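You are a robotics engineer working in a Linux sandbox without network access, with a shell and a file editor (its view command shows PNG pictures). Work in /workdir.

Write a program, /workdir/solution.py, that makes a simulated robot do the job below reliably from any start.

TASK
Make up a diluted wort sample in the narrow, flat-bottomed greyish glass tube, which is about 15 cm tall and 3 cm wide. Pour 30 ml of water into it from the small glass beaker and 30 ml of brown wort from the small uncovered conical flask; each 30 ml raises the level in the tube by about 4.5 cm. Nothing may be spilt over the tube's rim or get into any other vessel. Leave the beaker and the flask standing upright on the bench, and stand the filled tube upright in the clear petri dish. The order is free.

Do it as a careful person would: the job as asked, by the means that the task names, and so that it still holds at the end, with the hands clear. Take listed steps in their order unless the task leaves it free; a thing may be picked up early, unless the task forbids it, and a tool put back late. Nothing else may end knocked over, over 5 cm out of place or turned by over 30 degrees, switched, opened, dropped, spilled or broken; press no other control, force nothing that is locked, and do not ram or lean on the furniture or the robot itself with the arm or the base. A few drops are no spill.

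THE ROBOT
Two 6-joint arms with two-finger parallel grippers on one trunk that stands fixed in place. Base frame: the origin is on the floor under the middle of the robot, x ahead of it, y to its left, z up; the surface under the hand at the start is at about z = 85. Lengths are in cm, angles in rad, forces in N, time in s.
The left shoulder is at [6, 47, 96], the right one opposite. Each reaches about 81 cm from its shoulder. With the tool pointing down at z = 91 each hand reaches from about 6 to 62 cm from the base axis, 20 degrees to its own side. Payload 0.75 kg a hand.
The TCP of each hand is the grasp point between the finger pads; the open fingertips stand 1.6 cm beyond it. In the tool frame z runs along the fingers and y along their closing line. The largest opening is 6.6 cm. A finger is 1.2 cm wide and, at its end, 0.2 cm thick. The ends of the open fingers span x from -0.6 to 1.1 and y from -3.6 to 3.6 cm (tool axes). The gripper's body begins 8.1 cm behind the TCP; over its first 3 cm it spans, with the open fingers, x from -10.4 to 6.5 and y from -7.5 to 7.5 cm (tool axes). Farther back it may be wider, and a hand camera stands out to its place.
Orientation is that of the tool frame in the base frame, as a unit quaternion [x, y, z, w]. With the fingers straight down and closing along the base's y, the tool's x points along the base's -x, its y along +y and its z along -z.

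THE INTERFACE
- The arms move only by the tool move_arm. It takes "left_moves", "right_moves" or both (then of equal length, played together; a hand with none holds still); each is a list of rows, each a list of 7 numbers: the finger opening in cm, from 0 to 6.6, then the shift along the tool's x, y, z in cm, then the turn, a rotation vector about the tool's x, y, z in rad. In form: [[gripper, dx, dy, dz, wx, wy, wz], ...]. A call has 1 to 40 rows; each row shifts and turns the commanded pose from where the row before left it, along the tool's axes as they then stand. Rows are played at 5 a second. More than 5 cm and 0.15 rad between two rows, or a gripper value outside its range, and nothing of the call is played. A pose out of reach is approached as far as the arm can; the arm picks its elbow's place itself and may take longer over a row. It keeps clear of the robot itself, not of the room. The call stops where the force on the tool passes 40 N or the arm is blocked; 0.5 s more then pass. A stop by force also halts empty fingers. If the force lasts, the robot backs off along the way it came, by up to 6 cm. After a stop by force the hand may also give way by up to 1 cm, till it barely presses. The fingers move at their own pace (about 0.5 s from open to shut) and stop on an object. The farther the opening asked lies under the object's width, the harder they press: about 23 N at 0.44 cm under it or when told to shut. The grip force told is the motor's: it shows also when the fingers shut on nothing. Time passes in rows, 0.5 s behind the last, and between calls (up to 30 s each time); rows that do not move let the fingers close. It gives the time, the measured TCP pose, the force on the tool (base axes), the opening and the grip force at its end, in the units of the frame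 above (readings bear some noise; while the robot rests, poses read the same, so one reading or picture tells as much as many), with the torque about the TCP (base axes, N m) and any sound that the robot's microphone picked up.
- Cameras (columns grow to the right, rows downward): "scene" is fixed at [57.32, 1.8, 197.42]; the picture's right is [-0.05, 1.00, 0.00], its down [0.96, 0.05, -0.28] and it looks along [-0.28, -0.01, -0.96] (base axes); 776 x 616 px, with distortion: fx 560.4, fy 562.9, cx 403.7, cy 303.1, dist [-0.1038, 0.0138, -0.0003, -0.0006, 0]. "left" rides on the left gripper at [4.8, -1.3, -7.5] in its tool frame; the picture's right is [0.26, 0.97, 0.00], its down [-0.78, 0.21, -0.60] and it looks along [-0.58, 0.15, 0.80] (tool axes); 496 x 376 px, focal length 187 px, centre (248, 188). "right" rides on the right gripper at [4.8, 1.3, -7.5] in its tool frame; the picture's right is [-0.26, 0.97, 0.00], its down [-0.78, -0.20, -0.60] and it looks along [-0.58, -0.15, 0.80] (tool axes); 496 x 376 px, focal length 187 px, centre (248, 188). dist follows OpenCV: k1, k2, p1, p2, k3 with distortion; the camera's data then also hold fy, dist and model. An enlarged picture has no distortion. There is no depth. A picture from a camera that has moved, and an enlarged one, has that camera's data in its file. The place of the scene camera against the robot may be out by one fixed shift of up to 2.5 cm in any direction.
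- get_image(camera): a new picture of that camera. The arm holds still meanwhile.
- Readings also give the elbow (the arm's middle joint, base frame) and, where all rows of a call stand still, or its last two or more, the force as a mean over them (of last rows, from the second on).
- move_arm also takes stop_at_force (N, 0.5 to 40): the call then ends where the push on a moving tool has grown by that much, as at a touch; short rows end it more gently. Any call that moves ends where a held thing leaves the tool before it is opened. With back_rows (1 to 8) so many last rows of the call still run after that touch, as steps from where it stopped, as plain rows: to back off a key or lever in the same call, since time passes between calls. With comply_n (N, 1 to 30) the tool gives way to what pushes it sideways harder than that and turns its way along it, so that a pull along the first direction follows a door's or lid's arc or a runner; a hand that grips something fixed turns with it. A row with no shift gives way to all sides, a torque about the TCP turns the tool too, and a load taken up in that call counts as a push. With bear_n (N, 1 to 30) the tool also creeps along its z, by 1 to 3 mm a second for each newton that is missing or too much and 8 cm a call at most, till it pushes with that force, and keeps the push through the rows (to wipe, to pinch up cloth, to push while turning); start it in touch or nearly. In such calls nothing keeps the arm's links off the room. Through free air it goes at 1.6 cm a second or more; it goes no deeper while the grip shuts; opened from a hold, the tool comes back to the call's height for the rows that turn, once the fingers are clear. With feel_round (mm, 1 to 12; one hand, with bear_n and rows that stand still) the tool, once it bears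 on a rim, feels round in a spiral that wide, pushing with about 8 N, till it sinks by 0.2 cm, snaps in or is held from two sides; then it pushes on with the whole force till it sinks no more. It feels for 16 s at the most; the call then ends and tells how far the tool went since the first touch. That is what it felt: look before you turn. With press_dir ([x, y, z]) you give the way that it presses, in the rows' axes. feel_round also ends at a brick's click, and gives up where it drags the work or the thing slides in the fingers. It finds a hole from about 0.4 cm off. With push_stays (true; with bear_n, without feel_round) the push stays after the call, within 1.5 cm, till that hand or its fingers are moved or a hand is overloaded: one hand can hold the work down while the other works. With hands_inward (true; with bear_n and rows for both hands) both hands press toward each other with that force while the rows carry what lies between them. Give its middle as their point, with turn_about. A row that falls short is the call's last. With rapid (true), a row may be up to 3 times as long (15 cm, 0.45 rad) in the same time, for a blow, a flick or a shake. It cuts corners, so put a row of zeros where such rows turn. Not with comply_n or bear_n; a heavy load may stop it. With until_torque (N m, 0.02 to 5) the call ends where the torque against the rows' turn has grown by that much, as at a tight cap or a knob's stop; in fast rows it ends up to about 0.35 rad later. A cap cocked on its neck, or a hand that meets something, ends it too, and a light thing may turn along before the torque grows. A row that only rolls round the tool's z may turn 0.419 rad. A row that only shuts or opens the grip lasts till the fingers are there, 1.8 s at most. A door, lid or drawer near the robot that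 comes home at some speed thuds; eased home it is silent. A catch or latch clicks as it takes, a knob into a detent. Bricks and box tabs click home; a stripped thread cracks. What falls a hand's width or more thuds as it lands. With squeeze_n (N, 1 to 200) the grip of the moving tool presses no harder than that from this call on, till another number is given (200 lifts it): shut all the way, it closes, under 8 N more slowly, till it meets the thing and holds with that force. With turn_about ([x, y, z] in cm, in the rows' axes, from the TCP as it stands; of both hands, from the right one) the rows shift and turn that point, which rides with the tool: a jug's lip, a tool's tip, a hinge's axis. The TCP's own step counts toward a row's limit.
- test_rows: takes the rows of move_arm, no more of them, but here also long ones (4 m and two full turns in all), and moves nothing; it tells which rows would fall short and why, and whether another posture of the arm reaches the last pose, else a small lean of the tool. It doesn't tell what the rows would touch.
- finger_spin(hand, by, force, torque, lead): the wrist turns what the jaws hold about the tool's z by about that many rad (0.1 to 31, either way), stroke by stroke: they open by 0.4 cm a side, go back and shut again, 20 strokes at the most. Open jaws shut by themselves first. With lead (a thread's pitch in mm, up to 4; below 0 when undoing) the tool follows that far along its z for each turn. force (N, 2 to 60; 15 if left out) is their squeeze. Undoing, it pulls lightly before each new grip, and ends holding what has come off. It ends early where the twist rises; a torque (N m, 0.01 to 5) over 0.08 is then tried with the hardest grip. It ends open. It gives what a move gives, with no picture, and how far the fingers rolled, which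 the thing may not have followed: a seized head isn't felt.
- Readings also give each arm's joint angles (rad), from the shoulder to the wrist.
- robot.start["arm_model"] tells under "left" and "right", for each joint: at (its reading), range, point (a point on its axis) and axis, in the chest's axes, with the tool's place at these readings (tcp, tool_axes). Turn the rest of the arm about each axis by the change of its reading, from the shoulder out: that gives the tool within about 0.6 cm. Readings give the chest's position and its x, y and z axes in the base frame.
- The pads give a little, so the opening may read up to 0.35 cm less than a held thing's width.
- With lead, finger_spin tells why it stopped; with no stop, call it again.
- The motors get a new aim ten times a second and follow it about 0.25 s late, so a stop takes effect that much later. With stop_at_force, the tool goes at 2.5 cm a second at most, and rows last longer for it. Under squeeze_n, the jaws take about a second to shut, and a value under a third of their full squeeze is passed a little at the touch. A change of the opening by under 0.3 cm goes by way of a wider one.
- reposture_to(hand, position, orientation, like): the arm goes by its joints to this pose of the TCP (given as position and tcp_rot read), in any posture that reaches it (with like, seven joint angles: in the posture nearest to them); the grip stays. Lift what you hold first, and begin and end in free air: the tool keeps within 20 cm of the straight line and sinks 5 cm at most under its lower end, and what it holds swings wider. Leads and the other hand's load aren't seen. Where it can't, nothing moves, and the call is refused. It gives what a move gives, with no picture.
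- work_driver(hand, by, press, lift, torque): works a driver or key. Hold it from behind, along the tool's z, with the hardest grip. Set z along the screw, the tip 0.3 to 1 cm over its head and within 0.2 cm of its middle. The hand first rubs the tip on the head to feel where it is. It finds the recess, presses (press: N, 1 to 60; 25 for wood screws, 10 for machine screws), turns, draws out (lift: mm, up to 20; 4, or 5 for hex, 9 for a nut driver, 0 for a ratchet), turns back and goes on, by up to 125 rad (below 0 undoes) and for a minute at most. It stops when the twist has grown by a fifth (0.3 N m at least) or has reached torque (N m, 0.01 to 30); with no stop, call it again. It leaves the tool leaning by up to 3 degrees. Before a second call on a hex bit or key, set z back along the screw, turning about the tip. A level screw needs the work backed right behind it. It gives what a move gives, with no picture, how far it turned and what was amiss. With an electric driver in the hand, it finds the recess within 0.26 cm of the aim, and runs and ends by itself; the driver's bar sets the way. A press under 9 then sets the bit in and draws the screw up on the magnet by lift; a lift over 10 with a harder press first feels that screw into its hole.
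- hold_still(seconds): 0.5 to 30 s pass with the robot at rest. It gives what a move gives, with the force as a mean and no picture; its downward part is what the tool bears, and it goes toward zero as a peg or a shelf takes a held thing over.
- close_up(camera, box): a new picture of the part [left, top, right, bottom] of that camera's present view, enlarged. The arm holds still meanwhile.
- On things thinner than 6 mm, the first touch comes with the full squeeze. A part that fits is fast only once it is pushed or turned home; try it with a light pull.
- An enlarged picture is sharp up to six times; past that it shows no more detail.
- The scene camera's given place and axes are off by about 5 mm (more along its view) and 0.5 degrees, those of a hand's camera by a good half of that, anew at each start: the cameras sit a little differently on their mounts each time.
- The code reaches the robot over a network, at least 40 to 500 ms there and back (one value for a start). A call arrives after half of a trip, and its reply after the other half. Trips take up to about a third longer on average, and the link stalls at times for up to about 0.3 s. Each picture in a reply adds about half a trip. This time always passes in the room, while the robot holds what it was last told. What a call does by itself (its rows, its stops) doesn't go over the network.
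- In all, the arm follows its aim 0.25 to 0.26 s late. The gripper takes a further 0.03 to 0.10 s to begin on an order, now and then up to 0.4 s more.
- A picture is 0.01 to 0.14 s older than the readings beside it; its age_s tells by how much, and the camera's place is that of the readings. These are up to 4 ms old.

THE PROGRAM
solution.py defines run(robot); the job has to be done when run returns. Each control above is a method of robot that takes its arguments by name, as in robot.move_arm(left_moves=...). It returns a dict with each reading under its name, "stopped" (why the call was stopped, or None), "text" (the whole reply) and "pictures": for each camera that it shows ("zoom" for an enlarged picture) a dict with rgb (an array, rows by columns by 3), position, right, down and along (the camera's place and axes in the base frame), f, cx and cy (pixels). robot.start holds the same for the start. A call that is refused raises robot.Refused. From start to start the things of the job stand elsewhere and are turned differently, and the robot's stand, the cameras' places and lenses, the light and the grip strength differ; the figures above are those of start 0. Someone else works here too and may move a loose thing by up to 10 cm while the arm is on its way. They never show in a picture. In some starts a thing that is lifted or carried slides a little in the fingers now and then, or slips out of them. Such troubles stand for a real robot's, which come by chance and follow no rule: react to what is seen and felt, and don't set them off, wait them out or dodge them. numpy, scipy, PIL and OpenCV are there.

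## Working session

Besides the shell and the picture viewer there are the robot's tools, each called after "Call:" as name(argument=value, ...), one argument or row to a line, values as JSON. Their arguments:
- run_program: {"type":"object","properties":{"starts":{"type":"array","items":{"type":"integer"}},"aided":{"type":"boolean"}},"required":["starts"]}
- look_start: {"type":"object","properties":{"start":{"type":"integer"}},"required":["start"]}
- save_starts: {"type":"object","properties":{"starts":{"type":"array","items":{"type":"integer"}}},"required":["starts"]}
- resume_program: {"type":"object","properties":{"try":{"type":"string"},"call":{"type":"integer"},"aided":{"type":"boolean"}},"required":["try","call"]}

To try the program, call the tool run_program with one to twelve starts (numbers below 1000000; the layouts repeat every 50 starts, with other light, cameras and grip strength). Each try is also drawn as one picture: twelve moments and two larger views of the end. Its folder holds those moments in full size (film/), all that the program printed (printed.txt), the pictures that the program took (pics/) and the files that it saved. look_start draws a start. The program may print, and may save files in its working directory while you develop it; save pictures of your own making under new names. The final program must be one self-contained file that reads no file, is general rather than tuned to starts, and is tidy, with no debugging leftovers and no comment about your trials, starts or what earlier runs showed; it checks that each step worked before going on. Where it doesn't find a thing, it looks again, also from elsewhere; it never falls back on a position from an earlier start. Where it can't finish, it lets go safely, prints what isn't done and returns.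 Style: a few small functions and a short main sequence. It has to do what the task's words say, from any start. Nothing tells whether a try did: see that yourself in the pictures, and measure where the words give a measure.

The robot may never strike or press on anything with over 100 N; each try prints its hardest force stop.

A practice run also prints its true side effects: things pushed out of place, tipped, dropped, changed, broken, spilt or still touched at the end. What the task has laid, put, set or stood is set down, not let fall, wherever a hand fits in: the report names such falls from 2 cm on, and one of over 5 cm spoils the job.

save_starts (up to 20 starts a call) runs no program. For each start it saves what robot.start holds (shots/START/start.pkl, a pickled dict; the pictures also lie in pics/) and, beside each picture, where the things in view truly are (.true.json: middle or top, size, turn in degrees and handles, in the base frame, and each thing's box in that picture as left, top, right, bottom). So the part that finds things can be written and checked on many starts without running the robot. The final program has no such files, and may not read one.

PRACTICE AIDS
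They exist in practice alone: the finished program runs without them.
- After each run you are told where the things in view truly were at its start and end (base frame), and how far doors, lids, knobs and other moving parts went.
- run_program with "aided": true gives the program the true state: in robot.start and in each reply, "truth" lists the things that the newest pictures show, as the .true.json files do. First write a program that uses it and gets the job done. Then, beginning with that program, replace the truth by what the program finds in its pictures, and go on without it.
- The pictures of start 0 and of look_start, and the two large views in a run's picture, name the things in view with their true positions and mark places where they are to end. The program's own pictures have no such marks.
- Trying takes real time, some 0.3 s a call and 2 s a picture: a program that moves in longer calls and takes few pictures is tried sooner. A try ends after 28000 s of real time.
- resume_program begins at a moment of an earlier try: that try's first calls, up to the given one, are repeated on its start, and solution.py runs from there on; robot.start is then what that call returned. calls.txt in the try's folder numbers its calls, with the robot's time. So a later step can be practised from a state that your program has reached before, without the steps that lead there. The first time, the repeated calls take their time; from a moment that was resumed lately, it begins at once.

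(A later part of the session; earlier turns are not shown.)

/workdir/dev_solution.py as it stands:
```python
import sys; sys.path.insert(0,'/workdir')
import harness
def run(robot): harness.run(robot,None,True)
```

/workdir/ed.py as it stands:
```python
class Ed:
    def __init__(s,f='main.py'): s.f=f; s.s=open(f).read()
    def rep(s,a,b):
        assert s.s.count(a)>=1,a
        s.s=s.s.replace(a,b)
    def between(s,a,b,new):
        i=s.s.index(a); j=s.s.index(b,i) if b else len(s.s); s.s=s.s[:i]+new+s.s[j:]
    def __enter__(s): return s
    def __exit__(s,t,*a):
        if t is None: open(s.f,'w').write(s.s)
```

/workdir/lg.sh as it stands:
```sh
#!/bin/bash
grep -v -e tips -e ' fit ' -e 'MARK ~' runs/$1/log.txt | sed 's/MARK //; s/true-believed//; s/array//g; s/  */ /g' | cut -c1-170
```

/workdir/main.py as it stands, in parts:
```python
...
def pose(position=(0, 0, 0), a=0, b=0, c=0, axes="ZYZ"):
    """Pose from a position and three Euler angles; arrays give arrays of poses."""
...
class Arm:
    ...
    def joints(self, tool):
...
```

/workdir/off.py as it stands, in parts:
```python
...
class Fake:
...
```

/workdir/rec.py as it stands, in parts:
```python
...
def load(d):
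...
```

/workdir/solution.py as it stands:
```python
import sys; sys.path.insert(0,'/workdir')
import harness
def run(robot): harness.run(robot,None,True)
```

View /workdir/m.png

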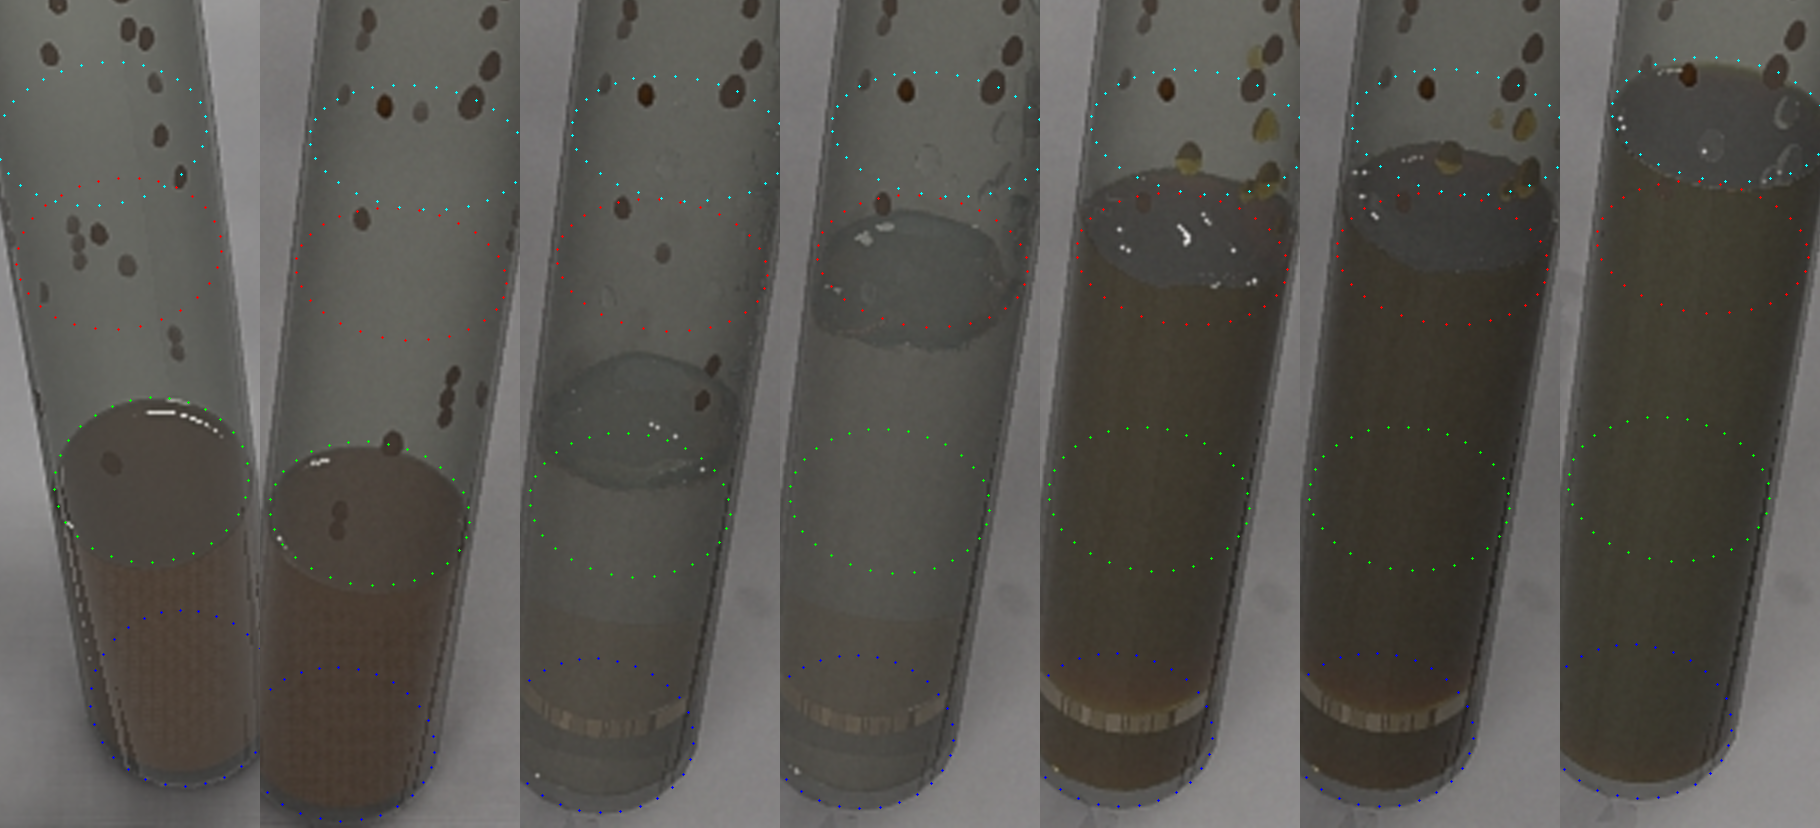

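```bash
cd /workdir; python3 - <<'E'
from ed import Ed
with Ed() as e:
    e.rep("if level + rise > target * (1 - 0.016 * target):        #","if level + rise > 0.91 * target:        #")
    e.rep("self.level = 0.0                # of the liquid in the tube","self.level = 0.3                # of the liquid in the tube, at first that of its glass floor")
E
cp dev_solution.py solution.py; python3 off.py 3
```

```text
3 St [35 0] 0.95|tl|fl|w-0.5|br|w-1.1|tl
```

Call:
run_program(
  starts=[1,2,4,5,8,10,13,14,17,24,30,32],
  aided=true,
)

```text
start 1: the program ran to its end; ended at 652 s after 337 calls; force stops 0; side effects: none; picture: runs/016_start1/film.png
truly, at the start (base frame, cm): small beaker middle [37.3, -5.4, 89.8], turned -11.0 degrees; comparison tube middle [48.1, 7.6, 92.5], turned 161.0 degrees; culture bench top [60.0, -35.0, 85.0], turned 180.0 degrees; small wort flask middle [45.7, 17.9, 92.1], turned -92.0 degrees; petri dish middle [61.4, -0.5, 85.7], turned 84.0 degrees; paper cover middle [40.5, 64.6, 101.3], turned -177.0 degrees; paper cover middle [52.2, 48.0, 101.0], turned -177.0 degrees; paper cover middle [52.1, 59.5, 100.9], turned -156.0 degrees; paper cover middle [44.3, 37.3, 89.3], turned 180.0 degrees; large wort flask middle [40.5, 64.6, 93.8], turned -177.0 degrees; large wort flask middle [52.2, 48.0, 93.8], turned -177.0 degrees; large water flask middle [52.1, 59.5, 93.8], turned -156.0 degrees; bath lid middle [69.8, 52.1, 104.4], turned -160.0 degrees; bath ring middle [69.8, 52.1, 103.2], turned 180.0 degrees; large water flask middle [52.4, 72.5, 93.8], turned -157.0 degrees; bath lid middle [69.8, 34.5, 104.4], turned -126.0 degrees
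truly, at the end (base frame, cm): small beaker middle [37.2, -5.9, 89.8], turned -5.0 degrees; comparison tube middle [61.4, -0.3, 92.9], turned 149.0 degrees; culture bench top [60.0, -35.0, 85.0], turned 180.0 degrees; small wort flask middle [46.0, 17.8, 92.1], turned -93.0 degrees; petri dish middle [61.4, -0.5, 85.7], turned 84.0 degrees; paper cover middle [44.3, 37.3, 89.3], turned 180.0 degrees
truly, parts that move: bath temperature dial turns from 0 (shut) to 300 (open) degrees: 0 at the start, 0 to 0 on the way, 0 at the end; bath power button slides from 0 (shut) to 2 (open) mm: -0 at the start, -0 to -0 on the way, -0 at the end; third bench drawer slides from 0 (shut) to 360 (open) mm: 0 at the start, 0 to 0 on the way, 0 at the end; second bench drawer slides from 0 (shut) to 360 (open) mm: 30 at the start, 30 to 30 on the way, 30 at the end
Mishap: the right hand fell short
Done: the tube stands in the dish, filled to 9.1 cm.

start 2: the program ran to its end; ended at 236 s after 82 calls; force stops 0; side effects: none; picture: runs/016_start2/film.png
truly, at the start (base frame, cm): small beaker middle [37.9, 3.0, 89.8], turned 160.0 degrees; comparison tube middle [40.7, 20.2, 92.5], turned -129.0 degrees; culture bench top [55.0, -30.0, 85.0], turned -180.0 degrees; small wort flask middle [48.6, 40.3, 92.1], turned -89.0 degrees; petri dish middle [53.9, 3.2, 85.7], turned -132.0 degrees; paper cover middle [47.2, 53.0, 101.0], turned -177.0 degrees; paper cover middle [35.5, 69.6, 101.3], turned -177.0 degrees; paper cover middle [39.3, 42.3, 89.3], turned 180.0 degrees; paper cover middle [47.1, 64.5, 100.9], turned -155.0 degrees; thin glass rod middle [56.9, -55.8, 109.2], turned 180.0 degrees; large wort flask middle [47.2, 53.0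, 93.8], turned -177.0 degrees; indicator flask middle [56.4, -56.0, 104.5], turned 180.0 degrees; hot plate dial middle [44.4, -63.5, 93.1], turned to 0.0 degrees (shut 0.0, open 270.0); large wort flask middle [35.5, 69.6, 93.8], turned -177.0 degrees; large water flask middle [47.1, 64.5, 93.8], turned -155.0 degrees; bath lid middle [64.8, 39.5, 104.4], turned -126.0 degrees
truly, at the end (base frame, cm): small beaker middle [37.9, 3.0, 89.8], turned 160.0 degrees; comparison tube middle [40.7, 20.2, 92.5], turned -129.0 degrees; culture bench top [55.0, -30.0, 85.0], turned -180.0 degrees; small wort flask middle [48.6, 40.3, 92.1], turned -89.0 degrees; petri dish middle [53.9, 3.2, 85.7], turned -132.0 degrees
truly, parts that move: hot plate dial turns from 0 (shut) to 270 (open) degrees: 0 at the start, 0 to 0 on the way, 0 at the end; bath temperature dial turns from 0 (shut) to 300 (open) degrees: 0 at the start, 0 to 0 on the way, 0 at the end; bath power button slides from 0 (shut) to 2 (open) mm: -0 at the start, -0 to -0 on the way, -0 at the end
Mishap: row 1 steps farther than a row can; nothing moved
Mishap: row 1 steps farther than a row can; nothing moved
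Mishap: row 1 steps farther than a row can; nothing moved
Mishap: row 1 steps farther than a row can; nothing moved
Not done: making room to pour, pouring the wort, pouring the water, standing the tube in the dish

start 4: the program ran to its end; ended at 454 s after 323 calls; force stops 0; side effects: none; picture: runs/016_start4/film.png
truly, at the start (base frame, cm): small beaker middle [46.3, -6.4, 89.8], turned 60.0 degrees; comparison tube middle [39.2, 6.6, 92.5], turned 19.0 degrees; culture bench top [55.0, -35.0, 85.0], turned -180.0 degrees; small wort flask middle [41.5, 18.7, 92.1], turned 167.0 degrees; petri dish middle [58.9, -11.4, 85.7], turned 19.0 degrees; paper cover middle [47.2, 48.0, 101.0], turned -177.0 degrees; paper cover middle [35.5, 64.6, 101.3], turned -177.0 degrees; paper cover middle [47.1, 59.5, 100.9], turned -155.0 degrees; paper cover middle [39.3, 37.3, 89.3], turned 180.0 degrees; large wort flask middle [47.2, 48.0, 93.8], turned -177.0 degrees; large wort flask middle [35.5, 64.6, 93.8], turned -177.0 degrees; large water flask middle [47.1, 59.5, 93.8], turned -155.0 degrees; paper cover middle [47.4, 72.5, 100.9], turned -157.0 degrees; bath lid middle [64.8, 52.1, 104.4], turned -160.0 degrees; bath ring middle [64.8, 52.1, 103.2], turned -180.0 degrees; bath lid middle [64.8, 34.5, 104.4], turned -126.0 degrees
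truly, at the end (base frame, cm): small beaker middle [42.3, -29.3, 89.8], turned 83.0 degrees; comparison tube middle [58.8, -10.9, 92.9], turned 21.0 degrees; culture bench top [55.0, -35.0, 85.0], turned -180.0 degrees; small wort flask middle [41.8, 18.5, 92.1], turned 168.0 degrees; petri dish middle [58.9, -11.4, 85.7], turned 19.0 degrees; paper cover middle [39.3, 37.3, 89.3], turned 180.0 degrees; paper cover middle [47.2, 48.0, 101.0], turned -177.0 degrees
truly, parts that move: bath temperature dial turns from 0 (shut) to 300 (open) degrees: 0 at the start, 0 to 0 on the way, 0 at the end; second bench drawer slides from 0 (shut) to 360 (open) mm: 30 at the start, 30 to 30 on the way, 30 at the end; bath power button slides from 0 (shut) to 2 (open) mm: -0 at the start, -0 to -0 on the way, -0 at the end; third bench drawer slides from 0 (shut) to 360 (open) mm: 0 at the start, 0 to 0 on the way, 0 at the end; fourth bench drawer slides from 0 (shut) to 360 (open) mm: 0 at the start, 0 to 0 on the way, 0 at the end
Done: the tube stands in the dish, filled to 8.2 cm.

start 5: the program ran to its end; ended at 222 s after 82 calls; force stops 0; side effects: none; picture: runs/016_start5/film.png
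truly, at the start (base frame, cm): small beaker middle [46.1, -6.6, 89.8], turned 102.0 degrees; comparison tube middle [38.5, 19.5, 92.5], turned 173.0 degrees; culture bench top [60.0, -25.0, 85.0], turned -180.0 degrees; small wort flask middle [46.1, 34.4, 92.1], turned 98.0 degrees; petri dish middle [69.5, 8.7, 85.7], turned -85.0 degrees; hot plate dial middle [49.4, -58.5, 93.1], turned to 0.0 degrees (shut 0.0, open 270.0); thin glass rod middle [61.9, -50.8, 109.2], turned 180.0 degrees; indicator flask middle [61.4, -51.0, 104.5], turned 180.0 degrees; bath power button middle [60.4, 21.7, 95.2], slid to -0.0 (shut 0.0, open 0.2); bath temperature dial middle [59.7, 27.4, 94.9], turned to 0.0 degrees (shut 0.0, open 300.0); hot plate middle [61.7, -52.5, 90.0], turned 180.0 degrees; bath lid middle [69.8, 26.9, 104.4], turned -132.0 degrees; bath ring middle [69.8, 26.9, 103.2], turned -180.0 degrees; paper cover middle [44.3, 47.3, 89.3], turned 180.0 degrees
truly, at the end (base frame, cm): small beaker middle [46.1, -6.6, 89.8], turned 102.0 degrees; comparison tube middle [38.5, 19.5, 92.5], turned 173.0 degrees; culture bench top [60.0, -25.0, 85.0], turned -180.0 degrees; small wort flask middle [46.1, 34.4, 92.1], turned 98.0 degrees; petri dish middle [69.5, 8.7, 85.7], turned -85.0 degrees
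truly, parts that move: hot plate dial turns from 0 (shut) to 270 (open) degrees: 0 at the start, 0 to 0 on the way, 0 at the end; bath power button slides from 0 (shut) to 2 (open) mm: -0 at the start, -0 to -0 on the way, -0 at the end; bath temperature dial turns from 0 (shut) to 300 (open) degrees: 0 at the start, 0 to 0 on the way, 0 at the end; third bench drawer slides from 0 (shut) to 360 (open) mm: 0 at the start, 0 to 0 on the way, 0 at the end
Mishap: row 1 steps farther than a row can; nothing moved
Mishap: row 1 steps farther than a row can; nothing moved
Mishap: row 1 steps farther than a row can; nothing moved
Mishap: row 1 steps farther than a row can; nothing moved
Not done: making room to pour, pouring the wort, pouring the water, standing the tube in the dish

start 8: the program ran to its end; ended at 585 s after 366 calls; force stops 0; side effects: none; picture: runs/016_start8/film.png
truly, at the start (base frame, cm): small beaker middle [40.0, -11.8, 89.8], turned -41.0 degrees; comparison tube middle [44.9, 10.5, 92.5], turned 17.0 degrees; culture bench top [60.0, -30.0, 85.0], turned 180.0 degrees; small wort flask middle [48.0, 26.1, 92.1], turned 82.0 degrees; petri dish middle [55.8, -2.0, 85.7], turned 84.0 degrees; paper cover middle [52.2, 53.0, 101.0], turned -177.0 degrees; paper cover middle [40.5, 69.6, 101.3], turned -177.0 degrees; paper cover middle [44.3, 42.3, 89.3], turned 180.0 degrees; paper cover middle [52.1, 64.5, 100.9], turned -156.0 degrees; large wort flask middle [52.2, 53.0, 93.8], turned -177.0 degrees; large wort flask middle [40.5, 69.6, 93.8], turned -177.0 degrees; large water flask middle [52.1, 64.5, 93.8], turned -156.0 degrees; paper cover middle [52.4, 77.5, 100.9], turned -157.0 degrees; bath lid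 middle [69.8, 39.5, 104.4], turned -126.0 degrees; bath ring middle [69.8, 39.5, 103.2], turned 180.0 degrees; bath lid middle [69.8, 57.1, 104.4], turned -160.0 degrees
truly, at the end (base frame, cm): small beaker middle [40.1, -11.8, 89.8], turned -42.0 degrees; comparison tube middle [54.7, -1.6, 92.9], turned 19.0 degrees; culture bench top [60.0, -30.0, 85.0], turned 180.0 degrees; small wort flask middle [47.9, 26.1, 92.1], turned 73.0 degrees; petri dish middle [55.8, -2.0, 85.7], turned 84.0 degrees; paper cover middle [44.3, 42.3, 89.3], turned 180.0 degrees
truly, parts that move: bath temperature dial turns from 0 (shut) to 300 (open) degrees: 0 at the start, 0 to 0 on the way, 0 at the end; bath power button slides from 0 (shut) to 2 (open) mm: -0 at the start, -0 to -0 on the way, -0 at the end; third bench drawer slides from 0 (shut) to 360 (open) mm: 0 at the start, 0 to 0 on the way, 0 at the end; hot plate dial turns from 0 (shut) to 270 (open) degrees: 0 at the start, 0 to 0 on the way, 0 at the end; second bench drawer slides from 0 (shut) to 360 (open) mm: 30 at the start, 30 to 30 on the way, 30 at the end
Done: the tube stands in the dish, filled to 10.4 cm.

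start 10: the program ran to its end; ended at 212 s after 72 calls; force stops 0; side effects: none; picture: runs/016_start10/film.png
truly, at the start (base frame, cm): small beaker middle [50.8, 4.0, 89.8], turned 169.0 degrees; comparison tube middle [53.0, 17.6, 92.5], turned 15.0 degrees; culture bench top [60.0, -25.0, 85.0], turned -180.0 degrees; small wort flask middle [44.0, 36.4, 92.1], turned 24.0 degrees; petri dish middle [70.0, 10.1, 85.7], turned 176.0 degrees; paper cover middle [52.2, 58.0, 101.0], turned -177.0 degrees; paper cover middle [44.3, 47.3, 89.3], turned 180.0 degrees; hot plate dial middle [49.4, -58.5, 93.1], turned to 0.0 degrees (shut 0.0, open 270.0); paper cover middle [40.5, 74.6, 101.3], turned -177.0 degrees; thin glass rod middle [61.9, -50.8, 109.2], turned 180.0 degrees; indicator flask middle [61.4, -51.0, 104.5], turned 180.0 degrees; paper cover middle [52.1, 69.5, 100.9], turned -155.0 degrees; large wort flask middle [52.2, 58.0, 93.8], turned -177.0 degrees; large wort flask middle [40.5, 74.6, 93.8], turned -177.0 degrees; large water flask middle [52.1, 69.5, 93.8], turned -155.0 degrees; bath temperature dial middle [59.7, 27.4, 94.9], turned to 0.0 degrees (shut 0.0, open 300.0)
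truly, at the end (base frame, cm): small beaker middle [50.8, 4.0, 89.8], turned 169.0 degrees; comparison tube middle [53.0, 17.6, 92.5], turned 15.0 degrees; culture bench top [60.0, -25.0, 85.0], turned -180.0 degrees; small wort flask middle [44.0, 36.4, 92.1], turned 24.0 degrees; petri dish middle [70.0, 10.1, 85.7], turned 176.0 degrees
truly, parts that move: hot plate dial turns from 0 (shut) to 270 (open) degrees: 0 at the start, 0 to 0 on the way, 0 at the end; bath temperature dial turns from 0 (shut) to 300 (open) degrees: 0 at the start, 0 to 0 on the way, 0 at the end; bath power button slides from 0 (shut) to 2 (open) mm: -0 at the start, -0 to -0 on the way, -0 at the end; third bench drawer slides from 0 (shut) to 360 (open) mm: 0 at the start, 0 to 0 on the way, 0 at the end
Mishap: row 1 steps farther than a row can; nothing moved
Mishap: row 1 steps farther than a row can; nothing moved
Mishap: row 1 steps farther than a row can; nothing moved
Mishap: row 1 steps farther than a row can; nothing moved
Not done: making room to pour, pouring the wort, pouring the water, standing the tube in the dish

start 13: the program ran to its end; ended at 568 s after 225 calls; force stops 0; side effects: colour tube tipped; picture: runs/016_start13/film.png
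truly, at the start (base frame, cm): small beaker middle [34.7, -7.6, 89.8], turned 28.0 degrees; comparison tube middle [46.6, 3.5, 92.5], turned -48.0 degrees; culture bench top [55.0, -35.0, 85.0], turned -180.0 degrees; small wort flask middle [45.0, 19.4, 92.1], turned 125.0 degrees; petri dish middle [64.7, -22.1, 85.7], turned -112.0 degrees; paper cover middle [47.2, 48.0, 101.0], turned -177.0 degrees; paper cover middle [35.5, 64.6, 101.3], turned -177.0 degrees; paper cover middle [47.1, 59.5, 100.9], turned -155.0 degrees; paper cover middle [39.3, 37.3, 89.3], turned 180.0 degrees; large wort flask middle [47.2, 48.0, 93.8], turned -177.0 degrees; large wort flask middle [35.5, 64.6, 93.8], turned -177.0 degrees; large water flask middle [47.1, 59.5, 93.8], turned -155.0 degrees; paper cover middle [47.4, 72.5, 100.9], turned -157.0 degrees; bath lid middle [64.8, 52.1, 104.4], turned -160.0 degrees; bath ring middle [64.8, 52.1, 103.2], turned -180.0 degrees; bath lid middle [64.8, 34.5, 104.4], turned -126.0 degrees
truly, at the end (base frame, cm): small beaker middle [34.7, -7.6, 89.8], turned 28.0 degrees; comparison tube middle [49.5, -4.8, 86.5], turned -7.0 degrees; culture bench top [55.0, -35.0, 85.0], turned -180.0 degrees; small wort flask middle [46.1, 17.9, 92.1], turned 130.0 degrees; petri dish middle [64.7, -22.1, 85.7], turned -112.0 degrees; paper cover middle [39.3, 37.3, 89.3], turned 180.0 degrees; paper cover middle [47.2, 48.0, 101.0], turned -177.0 degrees
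truly, parts that move: bath temperature dial turns from 0 (shut) to 300 (open) degrees: 0 at the start, 0 to 0 on the way, 0 at the end; bath power button slides from 0 (shut) to 2 (open) mm: -0 at the start, -0 to -0 on the way, -0 at the end; second bench drawer slides from 0 (shut) to 360 (open) mm: 30 at the start, 30 to 30 on the way, 30 at the end
Mishap: the tube has been moved
Mishap: the left hand fell short
Mishap: the tube has been moved
Mishap: the tube has been moved
Not done: pouring the wort, pouring the water, standing the tube in the dish

start 14: the program ran to its end; ended at 256 s after 88 calls; force stops 0; side effects: none; picture: runs/016_start14/film.png
truly, at the start (base frame, cm): small beaker middle [54.9, 0.6, 89.8], turned 63.0 degrees; comparison tube middle [34.8, 17.5, 92.5], turned -138.0 degrees; culture bench top [55.0, -30.0, 85.0], turned -180.0 degrees; small wort flask middle [37.7, 32.6, 92.1], turned -26.0 degrees; petri dish middle [59.6, -17.3, 85.7], turned 21.0 degrees; paper cover middle [47.2, 53.0, 101.0], turned -177.0 degrees; paper cover middle [35.5, 69.6, 101.3], turned -177.0 degrees; paper cover middle [39.3, 42.3, 89.3], turned 180.0 degrees; paper cover middle [47.1, 64.5, 100.9], turned -155.0 degrees; thin glass rod middle [56.9, -55.8, 109.2], turned 180.0 degrees; large wort flask middle [47.2, 53.0, 93.8], turned -177.0 degrees; indicator flask middle [56.4, -56.0, 104.5], turned 180.0 degrees; hot plate dial middle [44.4, -63.5, 93.1], turned to 0.0 degrees (shut 0.0, open 270.0); large wort flask middle [35.5, 69.6, 93.8], turned -177.0 degrees; large water flask middle [47.1, 64.5, 93.8], turned -155.0 degrees; bath lid middle [64.8, 39.5, 104.4], turned -126.0 degrees
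truly, at the end (base frame, cm): small beaker middle [54.9, 0.6, 89.8], turned 63.0 degrees; comparison tube middle [34.8, 17.5, 92.5], turned -138.0 degrees; culture bench top [55.0, -30.0, 85.0], turned -180.0 degrees; small wort flask middle [37.7, 32.6, 92.1], turned -26.0 degrees; petri dish middle [59.6, -17.3, 85.7], turned 21.0 degrees
truly, parts that move: hot plate dial turns from 0 (shut) to 270 (open) degrees: 0 at the start, 0 to 0 on the way, 0 at the end; bath power button slides from 0 (shut) to 2 (open) mm: -0 at the start, -0 to -0 on the way, -0 at the end; bath temperature dial turns from 0 (shut) to 300 (open) degrees: 0 at the start, 0 to 0 on the way, 0 at the end
Mishap: row 1 steps farther than a row can; nothing moved
Mishap: row 1 steps farther than a row can; nothing moved
Mishap: row 1 steps farther than a row can; nothing moved
Mishap: row 1 steps farther than a row can; nothing moved
Not done: making room to pour, pouring the wort, pouring the water, standing the tube in the dish

start 17: the program ran to its end; ended at 581 s after 321 calls; force stops 0; side effects: none; picture: runs/016_start17/film.png
truly, at the start (base frame, cm): small beaker middle [39.1, 8.0, 89.8], turned 0.0 degrees; comparison tube middle [47.1, 14.2, 92.5], turned -28.0 degrees; culture bench top [55.0, -30.0, 85.0], turned -180.0 degrees; small wort flask middle [47.2, 25.5, 92.1], turned -65.0 degrees; petri dish middle [46.4, -12.5, 85.7], turned -103.0 degrees; paper cover middle [47.2, 53.0, 101.0], turned -177.0 degrees; paper cover middle [35.5, 69.6, 101.3], turned -177.0 degrees; paper cover middle [39.3, 42.3, 89.3], turned 180.0 degrees; paper cover middle [47.1, 64.5, 100.9], turned -155.0 degrees; thin glass rod middle [56.9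, -55.8, 109.2], turned 180.0 degrees; large wort flask middle [47.2, 53.0, 93.8], turned -177.0 degrees; indicator flask middle [56.4, -56.0, 104.5], turned 180.0 degrees; hot plate dial middle [44.4, -63.5, 93.1], turned to 0.0 degrees (shut 0.0, open 270.0); large wort flask middle [35.5, 69.6, 93.8], turned -177.0 degrees; large water flask middle [47.1, 64.5, 93.8], turned -155.0 degrees; bath lid middle [64.8, 39.5, 104.4], turned -126.0 degrees
truly, at the end (base frame, cm): small beaker middle [39.2, 7.9, 89.8], turned -10.0 degrees; comparison tube middle [46.4, -11.8, 92.9], turned -16.0 degrees; culture bench top [55.0, -30.0, 85.0], turned -180.0 degrees; small wort flask middle [46.7, 24.9, 92.1], turned -68.0 degrees; petri dish middle [46.4, -12.5, 85.7], turned -103.0 degrees; paper cover middle [39.3, 42.3, 89.3], turned 180.0 degrees
truly, parts that move: hot plate dial turns from 0 (shut) to 270 (open) degrees: 0 at the start, 0 to 0 on the way, 0 at the end; bath temperature dial turns from 0 (shut) to 300 (open) degrees: 0 at the start, 0 to 0 on the way, 0 at the end; bath power button slides from 0 (shut) to 2 (open) mm: -0 at the start, -0 to -0 on the way, -0 at the end; second bench drawer slides from 0 (shut) to 360 (open) mm: 30 at the start, 30 to 30 on the way, 30 at the end; third bench drawer slides from 0 (shut) to 360 (open) mm: 0 at the start, 0 to 0 on the way, 0 at the end
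Mishap: stopped in row 11 (left hand): the held thing left the tool; the commanded pose is now the measured one
Mishap: the left hand fell short
Done: the tube stands in the dish, filled to 10.2 cm.

start 24: the program ran to its end; ended at 373 s after 309 calls; force stops 0; side effects: none; picture: runs/016_start24/film.png
truly, at the start (base frame, cm): small beaker middle [39.7, -16.3, 89.8], turned -38.0 degrees; comparison tube middle [51.5, 11.4, 92.5], turned 109.0 degrees; culture bench top [55.0, -35.0, 85.0], turned 180.0 degrees; small wort flask middle [42.2, 14.4, 92.1], turned 91.0 degrees; petri dish middle [55.1, -14.6, 85.7], turned -7.0 degrees; paper cover middle [47.2, 48.0, 101.0], turned -177.0 degrees; paper cover middle [35.5, 64.6, 101.3], turned -177.0 degrees; paper cover middle [47.1, 59.5, 100.9], turned -156.0 degrees; paper cover middle [39.3, 37.3, 89.3], turned 180.0 degrees; large wort flask middle [47.2, 48.0, 93.8], turned -177.0 degrees; large wort flask middle [35.5, 64.6, 93.8], turned -177.0 degrees; large water flask middle [47.1, 59.5, 93.8], turned -156.0 degrees; paper cover middle [47.4, 72.5, 100.9], turned -157.0 degrees; bath lid middle [64.8, 52.1, 104.4], turned -160.0 degrees; bath ring middle [64.8, 52.1, 103.2], turned 180.0 degrees; bath lid middle [64.8, 34.5, 104.4], turned -126.0 degrees
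truly, at the end (base frame, cm): small beaker middle [39.6, -16.2, 89.8], turned -28.0 degrees; comparison tube middle [55.1, -14.4, 92.9], turned 65.0 degrees; culture bench top [55.0, -35.0, 85.0], turned 180.0 degrees; small wort flask middle [42.1, 14.3, 92.1], turned 98.0 degrees; petri dish middle [55.1, -14.6, 85.7], turned -7.0 degrees; paper cover middle [39.3, 37.3, 89.3], turned 180.0 degrees; paper cover middle [47.2, 48.0, 101.0], turned -177.0 degrees
truly, parts that move: bath power button slides from 0 (shut) to 2 (open) mm: -0 at the start, -0 to -0 on the way, -0 at the end; bath temperature dial turns from 0 (shut) to 300 (open) degrees: 0 at the start, 0 to 0 on the way, 0 at the end; second bench drawer slides from 0 (shut) to 360 (open) mm: 30 at the start, 30 to 30 on the way, 30 at the end; third bench drawer slides from 0 (shut) to 360 (open) mm: 0 at the start, 0 to 0 on the way, 0 at the end
Done: the tube stands in the dish, filled to 8.8 cm.

start 30: the program ran to its end; ended at 536 s after 253 calls; force stops 4, the hardest at 44 N; side effects: none; picture: runs/016_start30/film.png
truly, at the start (base frame, cm): small beaker middle [48.4, 14.5, 89.8], turned 15.0 degrees; comparison tube middle [37.6, 19.9, 92.5], turned -37.0 degrees; culture bench top [55.0, -25.0, 85.0], turned -180.0 degrees; small wort flask middle [48.9, 42.4, 92.1], turned 104.0 degrees; petri dish middle [54.6, -11.3, 85.7], turned 7.0 degrees; paper cover middle [47.2, 58.0, 101.0], turned -177.0 degrees; paper cover middle [39.3, 47.3, 89.3], turned 180.0 degrees; thin glass rod middle [56.9, -50.8, 109.2], turned 180.0 degrees; hot plate dial middle [44.4, -58.5, 93.1], turned to 0.0 degrees (shut 0.0, open 270.0); indicator flask middle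 [56.4, -51.0, 104.5], turned 180.0 degrees; paper cover middle [35.5, 74.6, 101.3], turned -177.0 degrees; paper cover middle [47.1, 69.5, 100.9], turned -155.0 degrees; large wort flask middle [47.2, 58.0, 93.8], turned -177.0 degrees; bath lid middle [64.8, 44.5, 104.4], turned -126.0 degrees; bath ring middle [64.8, 44.5, 103.2], turned -180.0 degrees; large wort flask middle [35.5, 74.6, 93.8], turned -177.0 degrees
truly, at the end (base frame, cm): small beaker middle [48.4, 14.5, 89.8], turned 15.0 degrees; comparison tube middle [37.6, 19.9, 92.5], turned -37.0 degrees; culture bench top [55.0, -25.0, 85.0], turned -180.0 degrees; small wort flask middle [49.0, 42.1, 92.1], turned 104.0 degrees; petri dish middle [54.6, -11.3, 85.7], turned 7.0 degrees; paper cover middle [39.3, 47.3, 89.3], turned 180.0 degrees
truly, parts that move: hot plate dial turns from 0 (shut) to 270 (open) degrees: 0 at the start, 0 to 0 on the way, 0 at the end; bath power button slides from 0 (shut) to 2 (open) mm: -0 at the start, -0 to -0 on the way, -0 at the end; bath temperature dial turns from 0 (shut) to 300 (open) degrees: 0 at the start, 0 to 0 on the way, 0 at the end; second bench drawer slides from 0 (shut) to 360 (open) mm: 30 at the start, 30 to 30 on the way, 30 at the end
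Mishap: stopped in row 6 (left hand): the force on the tool passed its limit at 40 N (the readings are from after the stop); the commanded pose is now the measured one
Mishap: stopped in row 7 (left hand): the force on the tool passed its limit at 41 N (the readings are from after the stop); the commanded pose is now the measured one
Mishap: stopped in row 7 (left hand): the force on the tool passed its limit at 43 N (the readings are from after the stop); the commanded pose is now the measured one
Mishap: stopped in row 5 (left hand): the force on the tool passed its limit at 44 N (the readings are from after the stop); the commanded pose is now the measured one
Not done: pouring the water, standing the tube in the dish

start 32: the program ran to its end; ended at 381 s after 193 calls; force stops 0; side effects: none; picture: runs/016_start32/film.png
truly, at the start (base frame, cm): small beaker middle [42.4, -10.1, 89.8], turned 105.0 degrees; comparison tube middle [44.8, 15.6, 92.5], turned 164.0 degrees; culture bench top [55.0, -30.0, 85.0], turned -180.0 degrees; small wort flask middle [48.0, 34.3, 92.1], turned 89.0 degrees; petri dish middle [61.7, 5.1, 85.7], turned 106.0 degrees; paper cover middle [47.2, 53.0, 101.0], turned -177.0 degrees; paper cover middle [35.5, 69.6, 101.3], turned -177.0 degrees; paper cover middle [39.3, 42.3, 89.3], turned 180.0 degrees; paper cover middle [47.1, 64.5, 100.9], turned -155.0 degrees; thin glass rod middle [56.9, -55.8, 109.2], turned 180.0 degrees; large wort flask middle [47.2, 53.0, 93.8], turned -177.0 degrees; indicator flask middle [56.4, -56.0, 104.5], turned 180.0 degrees; hot plate dial middle [44.4, -63.5, 93.1], turned to 0.0 degrees (shut 0.0, open 270.0); large wort flask middle [35.5, 69.6, 93.8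], turned -177.0 degrees; large water flask middle [47.1, 64.5, 93.8], turned -155.0 degrees; bath lid middle [64.8, 39.5, 104.4], turned -126.0 degrees
truly, at the end (base frame, cm): small beaker middle [42.4, -10.1, 89.8], turned 105.0 degrees; comparison tube middle [35.1, -0.6, 92.5], turned 162.0 degrees; culture bench top [55.0, -30.0, 85.0], turned -180.0 degrees; small wort flask middle [48.1, 34.1, 92.1], turned 86.0 degrees; petri dish middle [61.7, 5.1, 85.7], turned 106.0 degrees; paper cover middle [39.3, 42.3, 89.3], turned 180.0 degrees
truly, parts that move: hot plate dial turns from 0 (shut) to 270 (open) degrees: 0 at the start, 0 to 0 on the way, 0 at the end; bath temperature dial turns from 0 (shut) to 300 (open) degrees: 0 at the start, 0 to 0 on the way, 0 at the end; bath power button slides from 0 (shut) to 2 (open) mm: -0 at the start, -0 to -0 on the way, -0 at the end; second bench drawer slides from 0 (shut) to 360 (open) mm: 30 at the start, 30 to 30 on the way, 30 at the end
Mishap: row 1 steps farther than a row can; nothing moved
Mishap: row 1 steps farther than a row can; nothing moved
Mishap: row 1 steps farther than a row can; nothing moved
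Mishap: row 1 steps farther than a row can; nothing moved
Not done: pouring the water, standing the tube in the dish
```

```bash
cd /workdir; sh lg.sh 016_start2 | head -9;  sh lg.sh 016_start5 | head -6; python3 - <<'E'
import rec,numpy as np
E=rec.load('runs/016_start2')
print([ (e['n'],e['call']) for e in E if e['call']!='picture'][50:])
E
grep -h MOVED runs/016_*/log.txt | cut -c1-200; grep -H MISHAP runs/016_start{1,13,17,30,32}/log.txt | cut -c6-120
```

```text
#50 t=173 calib [ 1.53 1.1 -0.38] [-0.7 -0.06 0.09 -1.24 0.47 -0.16 3.23 -1.46 1.12 -0.58 -0.16 -0.02 1.4 -1.31 -0.51] 0.101
#55 t=173 survey [('flask', ([ 0.96, -0.15])), ('beaker', ([ 0.74, -0.03])), ('dish', ([ 0.7 , -0.17])), ('tube', ([ 0.82, -0.05]))]
#55 t=173 station beaker [38.09 8.27 85. ] 0.95 [0.4]
#55 t=173 plan beaker left -1 [ 1.45 6.41 0.37 10.83 16.88] -0.05 [1.01 2.82 1.01 2.17 1.01 1.76]
#56 t=188 move_arm TEXT ["left hand out of reach, approached as far as the arm can: row 13 (row 13: the arm can't take that pose from this posture; short by 1.0 cm and 0.
#58 t=189 MISHAP row 1 steps farther than a row can; nothing moved
#63 t=189 survey [('flask', ([ 0.94, -0.16])), ('beaker', ([ 0.75, -0.03])), ('dish', ([ 0.7 , -0.18])), ('tube', ([ 0.83, -0.05]))]
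#63 t=189 station beaker [38.06 8.24 85. ] 0.95 [0.4]
#63 t=189 plan beaker left -1 [ 1.48 6.13 0.64 10.58 15.34] -0.06 [1. 2.51 1. 2.18 1.16 1.82]
#49 t=157 calib [-0.61 -0.24 -0.99] [-0.55 0.37 -1.07 0.33 0.89 -0.39 -2.81 -2.17 -0.83 0.61 0.24 0.09 -3.46 -0.54 0.1 ] 0.073
#54 t=157 survey [('flask', ([ 0.95, -1.05])), ('beaker', ([ 0.56, -0.87])), ('dish', ([ 0.45, -1.22])), ('tube', ([ 0.81, -0.86]))]
#54 t=157 station beaker [ 47.11 -20.37 85. ] 1.17 [0.19]
#54 t=157 plan beaker right 1 [ 1.47 6.13 -0.65 6.52 16.93] -0.08 [1.02 3.95 1.02 3.24 1.33 3.24]
#55 t=172 move_arm TEXT ["right hand out of reach, approached as far as the arm can: row 19 (row 19: the arm can't take that pose from this posture; short by 1.0 cm and 0
#57 t=173 MISHAP row 1 steps farther than a row can; nothing moved
[(51, 'get_image'), (52, 'close_up'), (53, 'close_up'), (54, 'close_up'), (55, 'close_up'), (56, 'move_arm'), (57, 'move_arm'), (59, 'get_image'), (60, 'close_up'), (61, 'close_up'), (62, 'close_up'), (63, 'close_up'), (64, 'move_arm'), (65, 'move_arm'), (67, 'get_image'), (68, 'close_up'), (69, 'close_up'), (70, 'close_up'), (71, 'close_up'), (72, 'move_arm'), (73, 'move_arm'), (75, 'get_image'), (76, 'close_up'), (77, 'close_up'), (78, 'close_up'), (79, 'close_up'), (80, 'move_arm'), (81, 'move_arm')]
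016_start1/log.txt:#332 t=645 MISHAP the right hand fell short
016_start13/log.txt:#119 t=338 MISHAP the tube has been moved
016_start13/log.txt:#139 t=374 MISHAP the left hand fell short
016_start13/log.txt:#182 t=471 MISHAP the tube has been moved
016_start13/log.txt:#225 t=567 MISHAP the tube has been moved
016_start17/log.txt:#95 t=256 MISHAP stopped in row 11 (left hand): the held thing left the tool; the commanded pos
016_start17/log.txt:#280 t=513 MISHAP the left hand fell short
016_start30/log.txt:#172 t=375 MISHAP stopped in row 6 (left hand): the force on the tool passed its limit at 40 N 
016_start30/log.txt:#199 t=428 MISHAP stopped in row 7 (left hand): the force on the tool passed its limit at 41 N 
016_start30/log.txt:#226 t=482 MISHAP stopped in row 7 (left hand): the force on the tool passed its limit at 43 N 
016_start30/log.txt:#253 t=536 MISHAP stopped in row 5 (left hand): the force on the tool passed its limit at 44 N 
016_start32/log.txt:#165 t=319 MISHAP row 1 steps farther than a row can; nothing moved
016_start32/log.txt:#175 t=344 MISHAP row 1 steps farther than a row can; nothing moved
016_start32/log.txt:#184 t=364 MISHAP row 1 steps farther than a row can; nothing moved
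016_start32/log.txt:#193 t=381 MISHAP row 1 steps farther than a row can; nothing moved
```

```bash
cd /workdir; for s in 1 2 5 10 13 14 17 32; do echo $s; grep TEXT runs/016_start$s/log.txt | grep reach | head -1 | cut -c1-330; done; cat > j1.py <<'E'
import rec,numpy as np,sys,main as M,off,cam
from scipy.spatial.transform import Rotation as R
lab=M.Lab(off.Fake(cam.load(0)[0]))
E=[e for e in rec.load('runs/'+sys.argv[1]) if 'read' in e]
for a,e in zip(E,E[1:]):
    if e['n'] in map(int,sys.argv[2:]):
        k=[k for k in e['kw'] if 'moves' in k][0]; arm=lab.arms[k[0]=='r']; lab.state=a['read']; T=arm.reading; print('from',a['read'][arm.name+'_joint angles'])
        for i,r in enumerate(e['kw'][k]):
            S=M.pose(r[1:4]); S[:3,:3]=R.from_rotvec(r[4:]).as_matrix(); T=T@S
            if i%3==0: print(i+1,arm.joints(T),T[:3,3])
        print('to',e['read'][arm.name+'_joint angles'])
E
python3 j1.py 016_start2 56
```

```text
1
#332 t=645 move_arm TEXT ["right hand out of reach, approached as far as the arm can: row 36 (row 36: the arm can't take that pose from this posture; short by 2.4 cm and 0.017 rad)"] None
2
#56 t=188 move_arm TEXT ["left hand out of reach, approached as far as the arm can: row 13 (row 13: the arm can't take that pose from this posture; short by 1.0 cm and 0.035 rad)"] None
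5
#55 t=172 move_arm TEXT ["right hand out of reach, approached as far as the arm can: row 19 (row 19: the arm can't take that pose from this posture; short by 1.0 cm and 0.017 rad)"] None
10
#46 t=160 move_arm TEXT ["left hand out of reach, approached as far as the arm can: row 15 (row 15: the arm can't take that pose from this posture; short by 0.5 cm and 0.017 rad)"] None
13
#137 t=372 move_arm TEXT ["left hand out of reach, approached as far as the arm can: row 18 (row 18: the arm can't take that pose from this posture; short by 0.6 cm and 0.035 rad)"] None
14
#62 t=202 move_arm TEXT ["left hand out of reach, approached as far as the arm can: row 16 (row 16: the arm can't take that pose from this posture; short by 0.4 cm and 0.017 rad)"] None
17
#280 t=513 move_arm TEXT ["left hand out of reach, approached as far as the arm can: row 28 (row 28: the arm can't take that pose from this posture; short by 2.2 cm and 0.035 rad)"] None
32
#162 t=317 move_arm TEXT ["right hand out of reach, approached as far as the arm can: row 25 (row 25: the arm can't take that pose from this posture; short by 1.4 cm and 0.07 rad)"] None
from [1.234, -0.36, 0.0, 1.499, -0.016, 1.976, 0.028]
1 [-1.21 -0.17  1.3  -0.04  2.   -0.05] [ 13.07  26.11 118.96]
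4 [-1.2  -0.22  1.29 -0.04  1.99 -0.03] [ 12.95  26.74 120.38]
7 [-1.19 -0.31  1.25 -0.05  1.97 -0.01] [ 12.38  28.48 123.22]
10 [-1.19 -0.43  1.2  -0.05  1.95  0.02] [ 11.25  31.45 127.06]
13 [ 2.57 -0.55  1.13  1.49  2.75 -1.06] [  9.58  35.65 131.44]
16 [ 2.08 -0.34  1.    2.77  2.86 -0.14] [  7.9   39.44 136.62]
19 [-1.5  -0.41  0.86  0.28  1.82  0.07] [ 12.33  32.02 138.6 ]
22 [-1.05 -0.2   0.79 -0.07  1.78  0.3 ] [ 16.99  24.99 136.73]
25 [-1.02  0.    0.74 -0.09  1.75  0.34] [ 21.52  18.64 132.89]
28 [-1.    0.19  0.69 -0.09  1.74  0.37] [ 25.59  13.33 127.75]
31 [-0.98  0.36  0.66 -0.1   1.72  0.4 ] [ 28.97   9.24 121.95]
34 [-0.97  0.51  0.63 -0.1   1.71  0.42] [ 31.57   6.35 116.15]
37 [-0.96  0.64  0.6  -0.1   1.7   0.44] [ 33.41   4.5  110.96]
40 [-0.95  0.73  0.58 -0.11  1.69  0.45] [ 34.55   3.46 106.95]
to [1.452, -0.74, 0.0, 1.339, -0.126, 1.934, 0.101]
```

```bash
cd /workdir; sh lg.sh 016_start13 | head -60 | cut -c1-150; python3 - <<'E'
import rec
E=rec.load('runs/016_start13'); o=None
for e in E:
    if 'read' in e:
        t=e['truth']['tube']
        if o!=t['tilt']>45: print(e['n'],e['call'],t['centre'],t['tilt'],e['read']['left_position'],e['read']['right_position']); o=t['tilt']
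E
```

```text
#53 t=189 calib [-1.94 0.12 -1.81] [-0.41 0.42 0.44 0.23 0.56 -0.1 0.55 2.34 1.1 1.45 0.13 -0.05 -2.29 -0.64 -1.11] 0.084
#58 t=189 survey [('flask', ([-0.5 , 0.13])), ('beaker', ([-0.18, 0.12])), ('dish', ([-0.16, 0.63])), ('tube', ([-0.33, 0.23]))]
#58 t=189 station tube [ 46.68 -10.65 85. ] 1.08 [-0.19]
#58 t=189 plan tube right -1 [ 0.54 2.85 0.01 17. 15.19] -0.01 [1.39 1.02 1.5 2.04 2.09 1.32]
#61 t=210 hover tube w=6.60 tilt 0.3 true 0 [ 0.35 -0.08 -5.12] lag [-0.04 -0.14 0.12]
#64 t=215 before grip tube w=6.60 tilt 0.1 true 0 [ 0.53 -1.3 -0.1 ] lag [-0.1 0.08 0.1 ]
#66 t=219 gripped tube w=2.63 tilt 0.3 true 2 [ 0.22 -1.25 0.21] lag [ 0.04 0.02 -0.21]
#67 t=222 lifted tube w=2.63 tilt 0.3 true 2 [ 0.11 -1.19 0.27] lag [-0.07 0.09 -0.17]
#71 t=228 held tube w=2.63 tilt 0.2 true 2 [-0.02 -1.25 0.08] lag [ 0.13 -0.11 0.01]
#71 t=228 heldfit [0.13 0.51 0.51] [-11.46 -2.13] 0.15 0.26
#72 t=232 measured tube w=2.63 tilt 0.1 true 12 [ 0.13 -1.85 -0.1 ] lag [-0.12 0. -0.1 ]
#74 t=236 down tube w=2.63 tilt 0.7 true 12 [ 0.18 -1.92 -0.13] lag [0.02 0.22 0.74]
#77 t=240 released tube w=6.60 tilt 0.2 true 90 [ 2.57 5.79 -5.22] lag [-0.04 0.05 -0.18]
#87 t=250 survey [('flask', ([-0.49, 0.14])), ('beaker', ([-0.18, 0.12])), ('dish', ([-0.14, 0.62])), ('tube', ([ 4.43, 25.94]))]
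#87 t=250 plan flask left 1 [ 0.33 -1.54 0.4 15.68 14.25] -0.59 [2.35 1.27 2.82 0.57 2.62 0.57 2.31 0.57]
#87 t=250 watch [-0.88 28. 27.87 0.8 ] -0.12
#90 t=271 hover flask w=6.60 tilt 0.4 true 0 [ 0.57 -0.24 -5.15] lag [-0.11 0.07 0.15]
#94 t=277 before grip flask w=6.60 tilt 0.1 true 0 [ 0.48 -0.24 -0.04] lag [0.03 0.1 0.04]
#96 t=280 gripped flask w=3.31 tilt 0.2 true 0 [ 0.5 -0.25 0.2 ] lag [ 0.01 0.1 -0.2 ]
#97 t=284 lifted flask w=3.31 tilt 0.8 true 1 [ 0.39 -0.23 0.14] lag [-0.02 -0.05 -0.72]
#110 t=313 held flask w=3.31 tilt 0.4 true 0 [ 0.51 -0.29 0.21] lag [ 0.02 0.11 -0.11]
#110 t=313 heldfit [-0.01 -0.05 0.15] [-0.78 1.8 ] 0.34 0.34
#111 t=317 measured flask w=3.31 tilt 0.4 true 3 [ 0.61 -0.4 0.07] lag [ 0.09 -0.02 0.13]
#113 t=320 down flask w=3.31 tilt 0.7 true 3 [ 0.63 -0.38 0.03] lag [ 0.14 -0.06 0.57]
#116 t=326 released flask w=6.60 tilt 0.7 true 0 [ 0.75 -0.58 -0.06] lag [ 0.11 -0.07 0.56]
#119 t=338 MISHAP the tube has been moved
#136 t=364 survey [('flask', ([-0.55, 0.13])), ('beaker', ([-0.17, 0.13])), ('dish', ([-0.16, 0.63])), ('tube', ([ 8.5 , 13.97]))]
#136 t=364 plan flask left 1 [ 0.17 -0.95 -0.19 7.84 16.24] -2.51 [ 2.44 1.39 0.92 0.62 0.92 -0.06 0.84 -0.06]
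#136 t=364 watch [-1.17 28. 31.92 0.86] 0.26
#137 t=372 move_arm TEXT ["left hand out of reach, approached as far as the arm can: row 18 (row 18: the arm can't take that pose from this posture; s
#139 t=374 move_arm TEXT ['left hand out of reach, approached as far as the arm can: row 1 (row 1: joint 5 at its end (1 is at the shoulder); short by
#139 t=374 MISHAP the left hand fell short
#146 t=374 survey [('flask', ([-0.54, 0.13])), ('beaker', ([-0.17, 0.13])), ('dish', ([-0.15, 0.63])), ('tube', ([ 4.42, 25.9 ]))]
#146 t=374 plan flask left 1 [ 0.21 -1.77 0.65 13.24 17. ] -0.47 [1.5 1.2 2.13 0.61 2.69 0.64 2.56 0.61]
#146 t=374 watch [-1. 28. 28.85 0.8 ] 0.11
#151 t=400 hover flask w=6.60 tilt 0.3 true 0 [ 0.55 -0.16 -5.04] lag [-0. 0.05 0.04]
#155 t=406 before grip flask w=6.60 tilt 0.1 true 0 [ 0.54 -0.07 0.02] lag [-0.04 -0.1 -0.02]
#157 t=409 gripped flask w=3.29 tilt 0.2 true 0 [ 0.44 -0.27 0.19] lag [-0.03 0.2 -0.19]
#158 t=412 lifted flask w=3.25 tilt 1.1 true 1 [ 0.32 -0.2 0.04] lag [-0.03 0.09 -0.78]
#171 t=441 held flask w=3.25 tilt 0.1 true 1 [ 0.47 -0.23 0.27] lag [ 0.04 0.06 -0.17]
#171 t=441 heldfit [-0.02 -0.19 0.2 ] [-1.12 1.89] 0.3 0.3
#172 t=445 measured flask w=3.25 tilt 0.4 true 3 [ 0.68 -0.45 -0.05] lag [ 0.1 -0.09 0.45]
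#175 t=450 down flask w=3.25 tilt 1.2 true 3 [ 0.57 -0.4 -0.04] lag [ 0.04 -0.04 0.64]
#178 t=455 released flask w=6.57 tilt 1.1 true 0 [ 0.87 -0.61 0.03] lag [-0.03 0.01 0.47]
#182 t=471 MISHAP the tube has been moved
#188 t=471 survey [('flask', ([-0.55, 0.25])), ('beaker', ([-0.18, 0.12])), ('dish', ([-0.15, 0.62])), ('tube', ([ 4.43, 25.86]))]
#188 t=471 plan flask left 1 [ 0.18 -1.1 -0.01 9.5 16.49] -0.56 [2.73 1.13 2.78 0.52 2.7 0.61 2.59 0.62]
#188 t=471 watch [-1.04 28. 29.05 0.81] 0.11
#192 t=496 hover flask w=6.57 tilt 0.2 true 0 [ 0.42 -0.36 -5.07] lag [0.13 0.13 0.07]
#196 t=502 before grip flask w=6.57 tilt 0.3 true 0 [ 0.68 -0.2 -0.08] lag [-0.06 -0.03 0.08]
#198 t=505 gripped flask w=3.35 tilt 0.8 true 0 [ 0.57 -0.3 0.2 ] lag [-0.04 -0.01 -0.2 ]
#199 t=508 lifted flask w=3.31 tilt 1.6 true 1 [ 0.6 -0.44 0.14] lag [ 0.02 -0.08 -0.85]
#214 t=537 held flask w=3.28 tilt 0.4 true 2 [ 0.6 -0.52 0.18] lag [ 0.01 0.05 -0.08]
#214 t=537 heldfit [-0.03 -0.08 0.11] [-0.1 0.46] 0.29 0.29
#215 t=541 measured flask w=3.28 tilt 0.4 true 3 [ 0.66 -0.57 0.11] lag [0.03 0.06 0.19]
#218 t=546 down flask w=3.28 tilt 0.6 true 2 [ 0.68 -0.54 0.11] lag [ 0.08 -0.04 0.49]
#221 t=552 released flask w=6.58 tilt 0.6 true 0 [ 0.78 -0.67 0.19] lag [ 0.07 -0.09 0.31]
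#225 t=567 MISHAP the tube has been moved
#225 t=567 END cpu 57 {'beaker': ([34.7, -7.6, 89.8], 0), 'tube': ([49.5, -4.8, 86.5], 90), 'flask': ([46.1, 17.9, 92.1], 0), 'dish': ([64.7, -22.1, 8
77 move_arm [49.2, -4.8, 86.6] 90 [13.56, 25.49, 118.76] [47.57, -10.95, 96.62]
```

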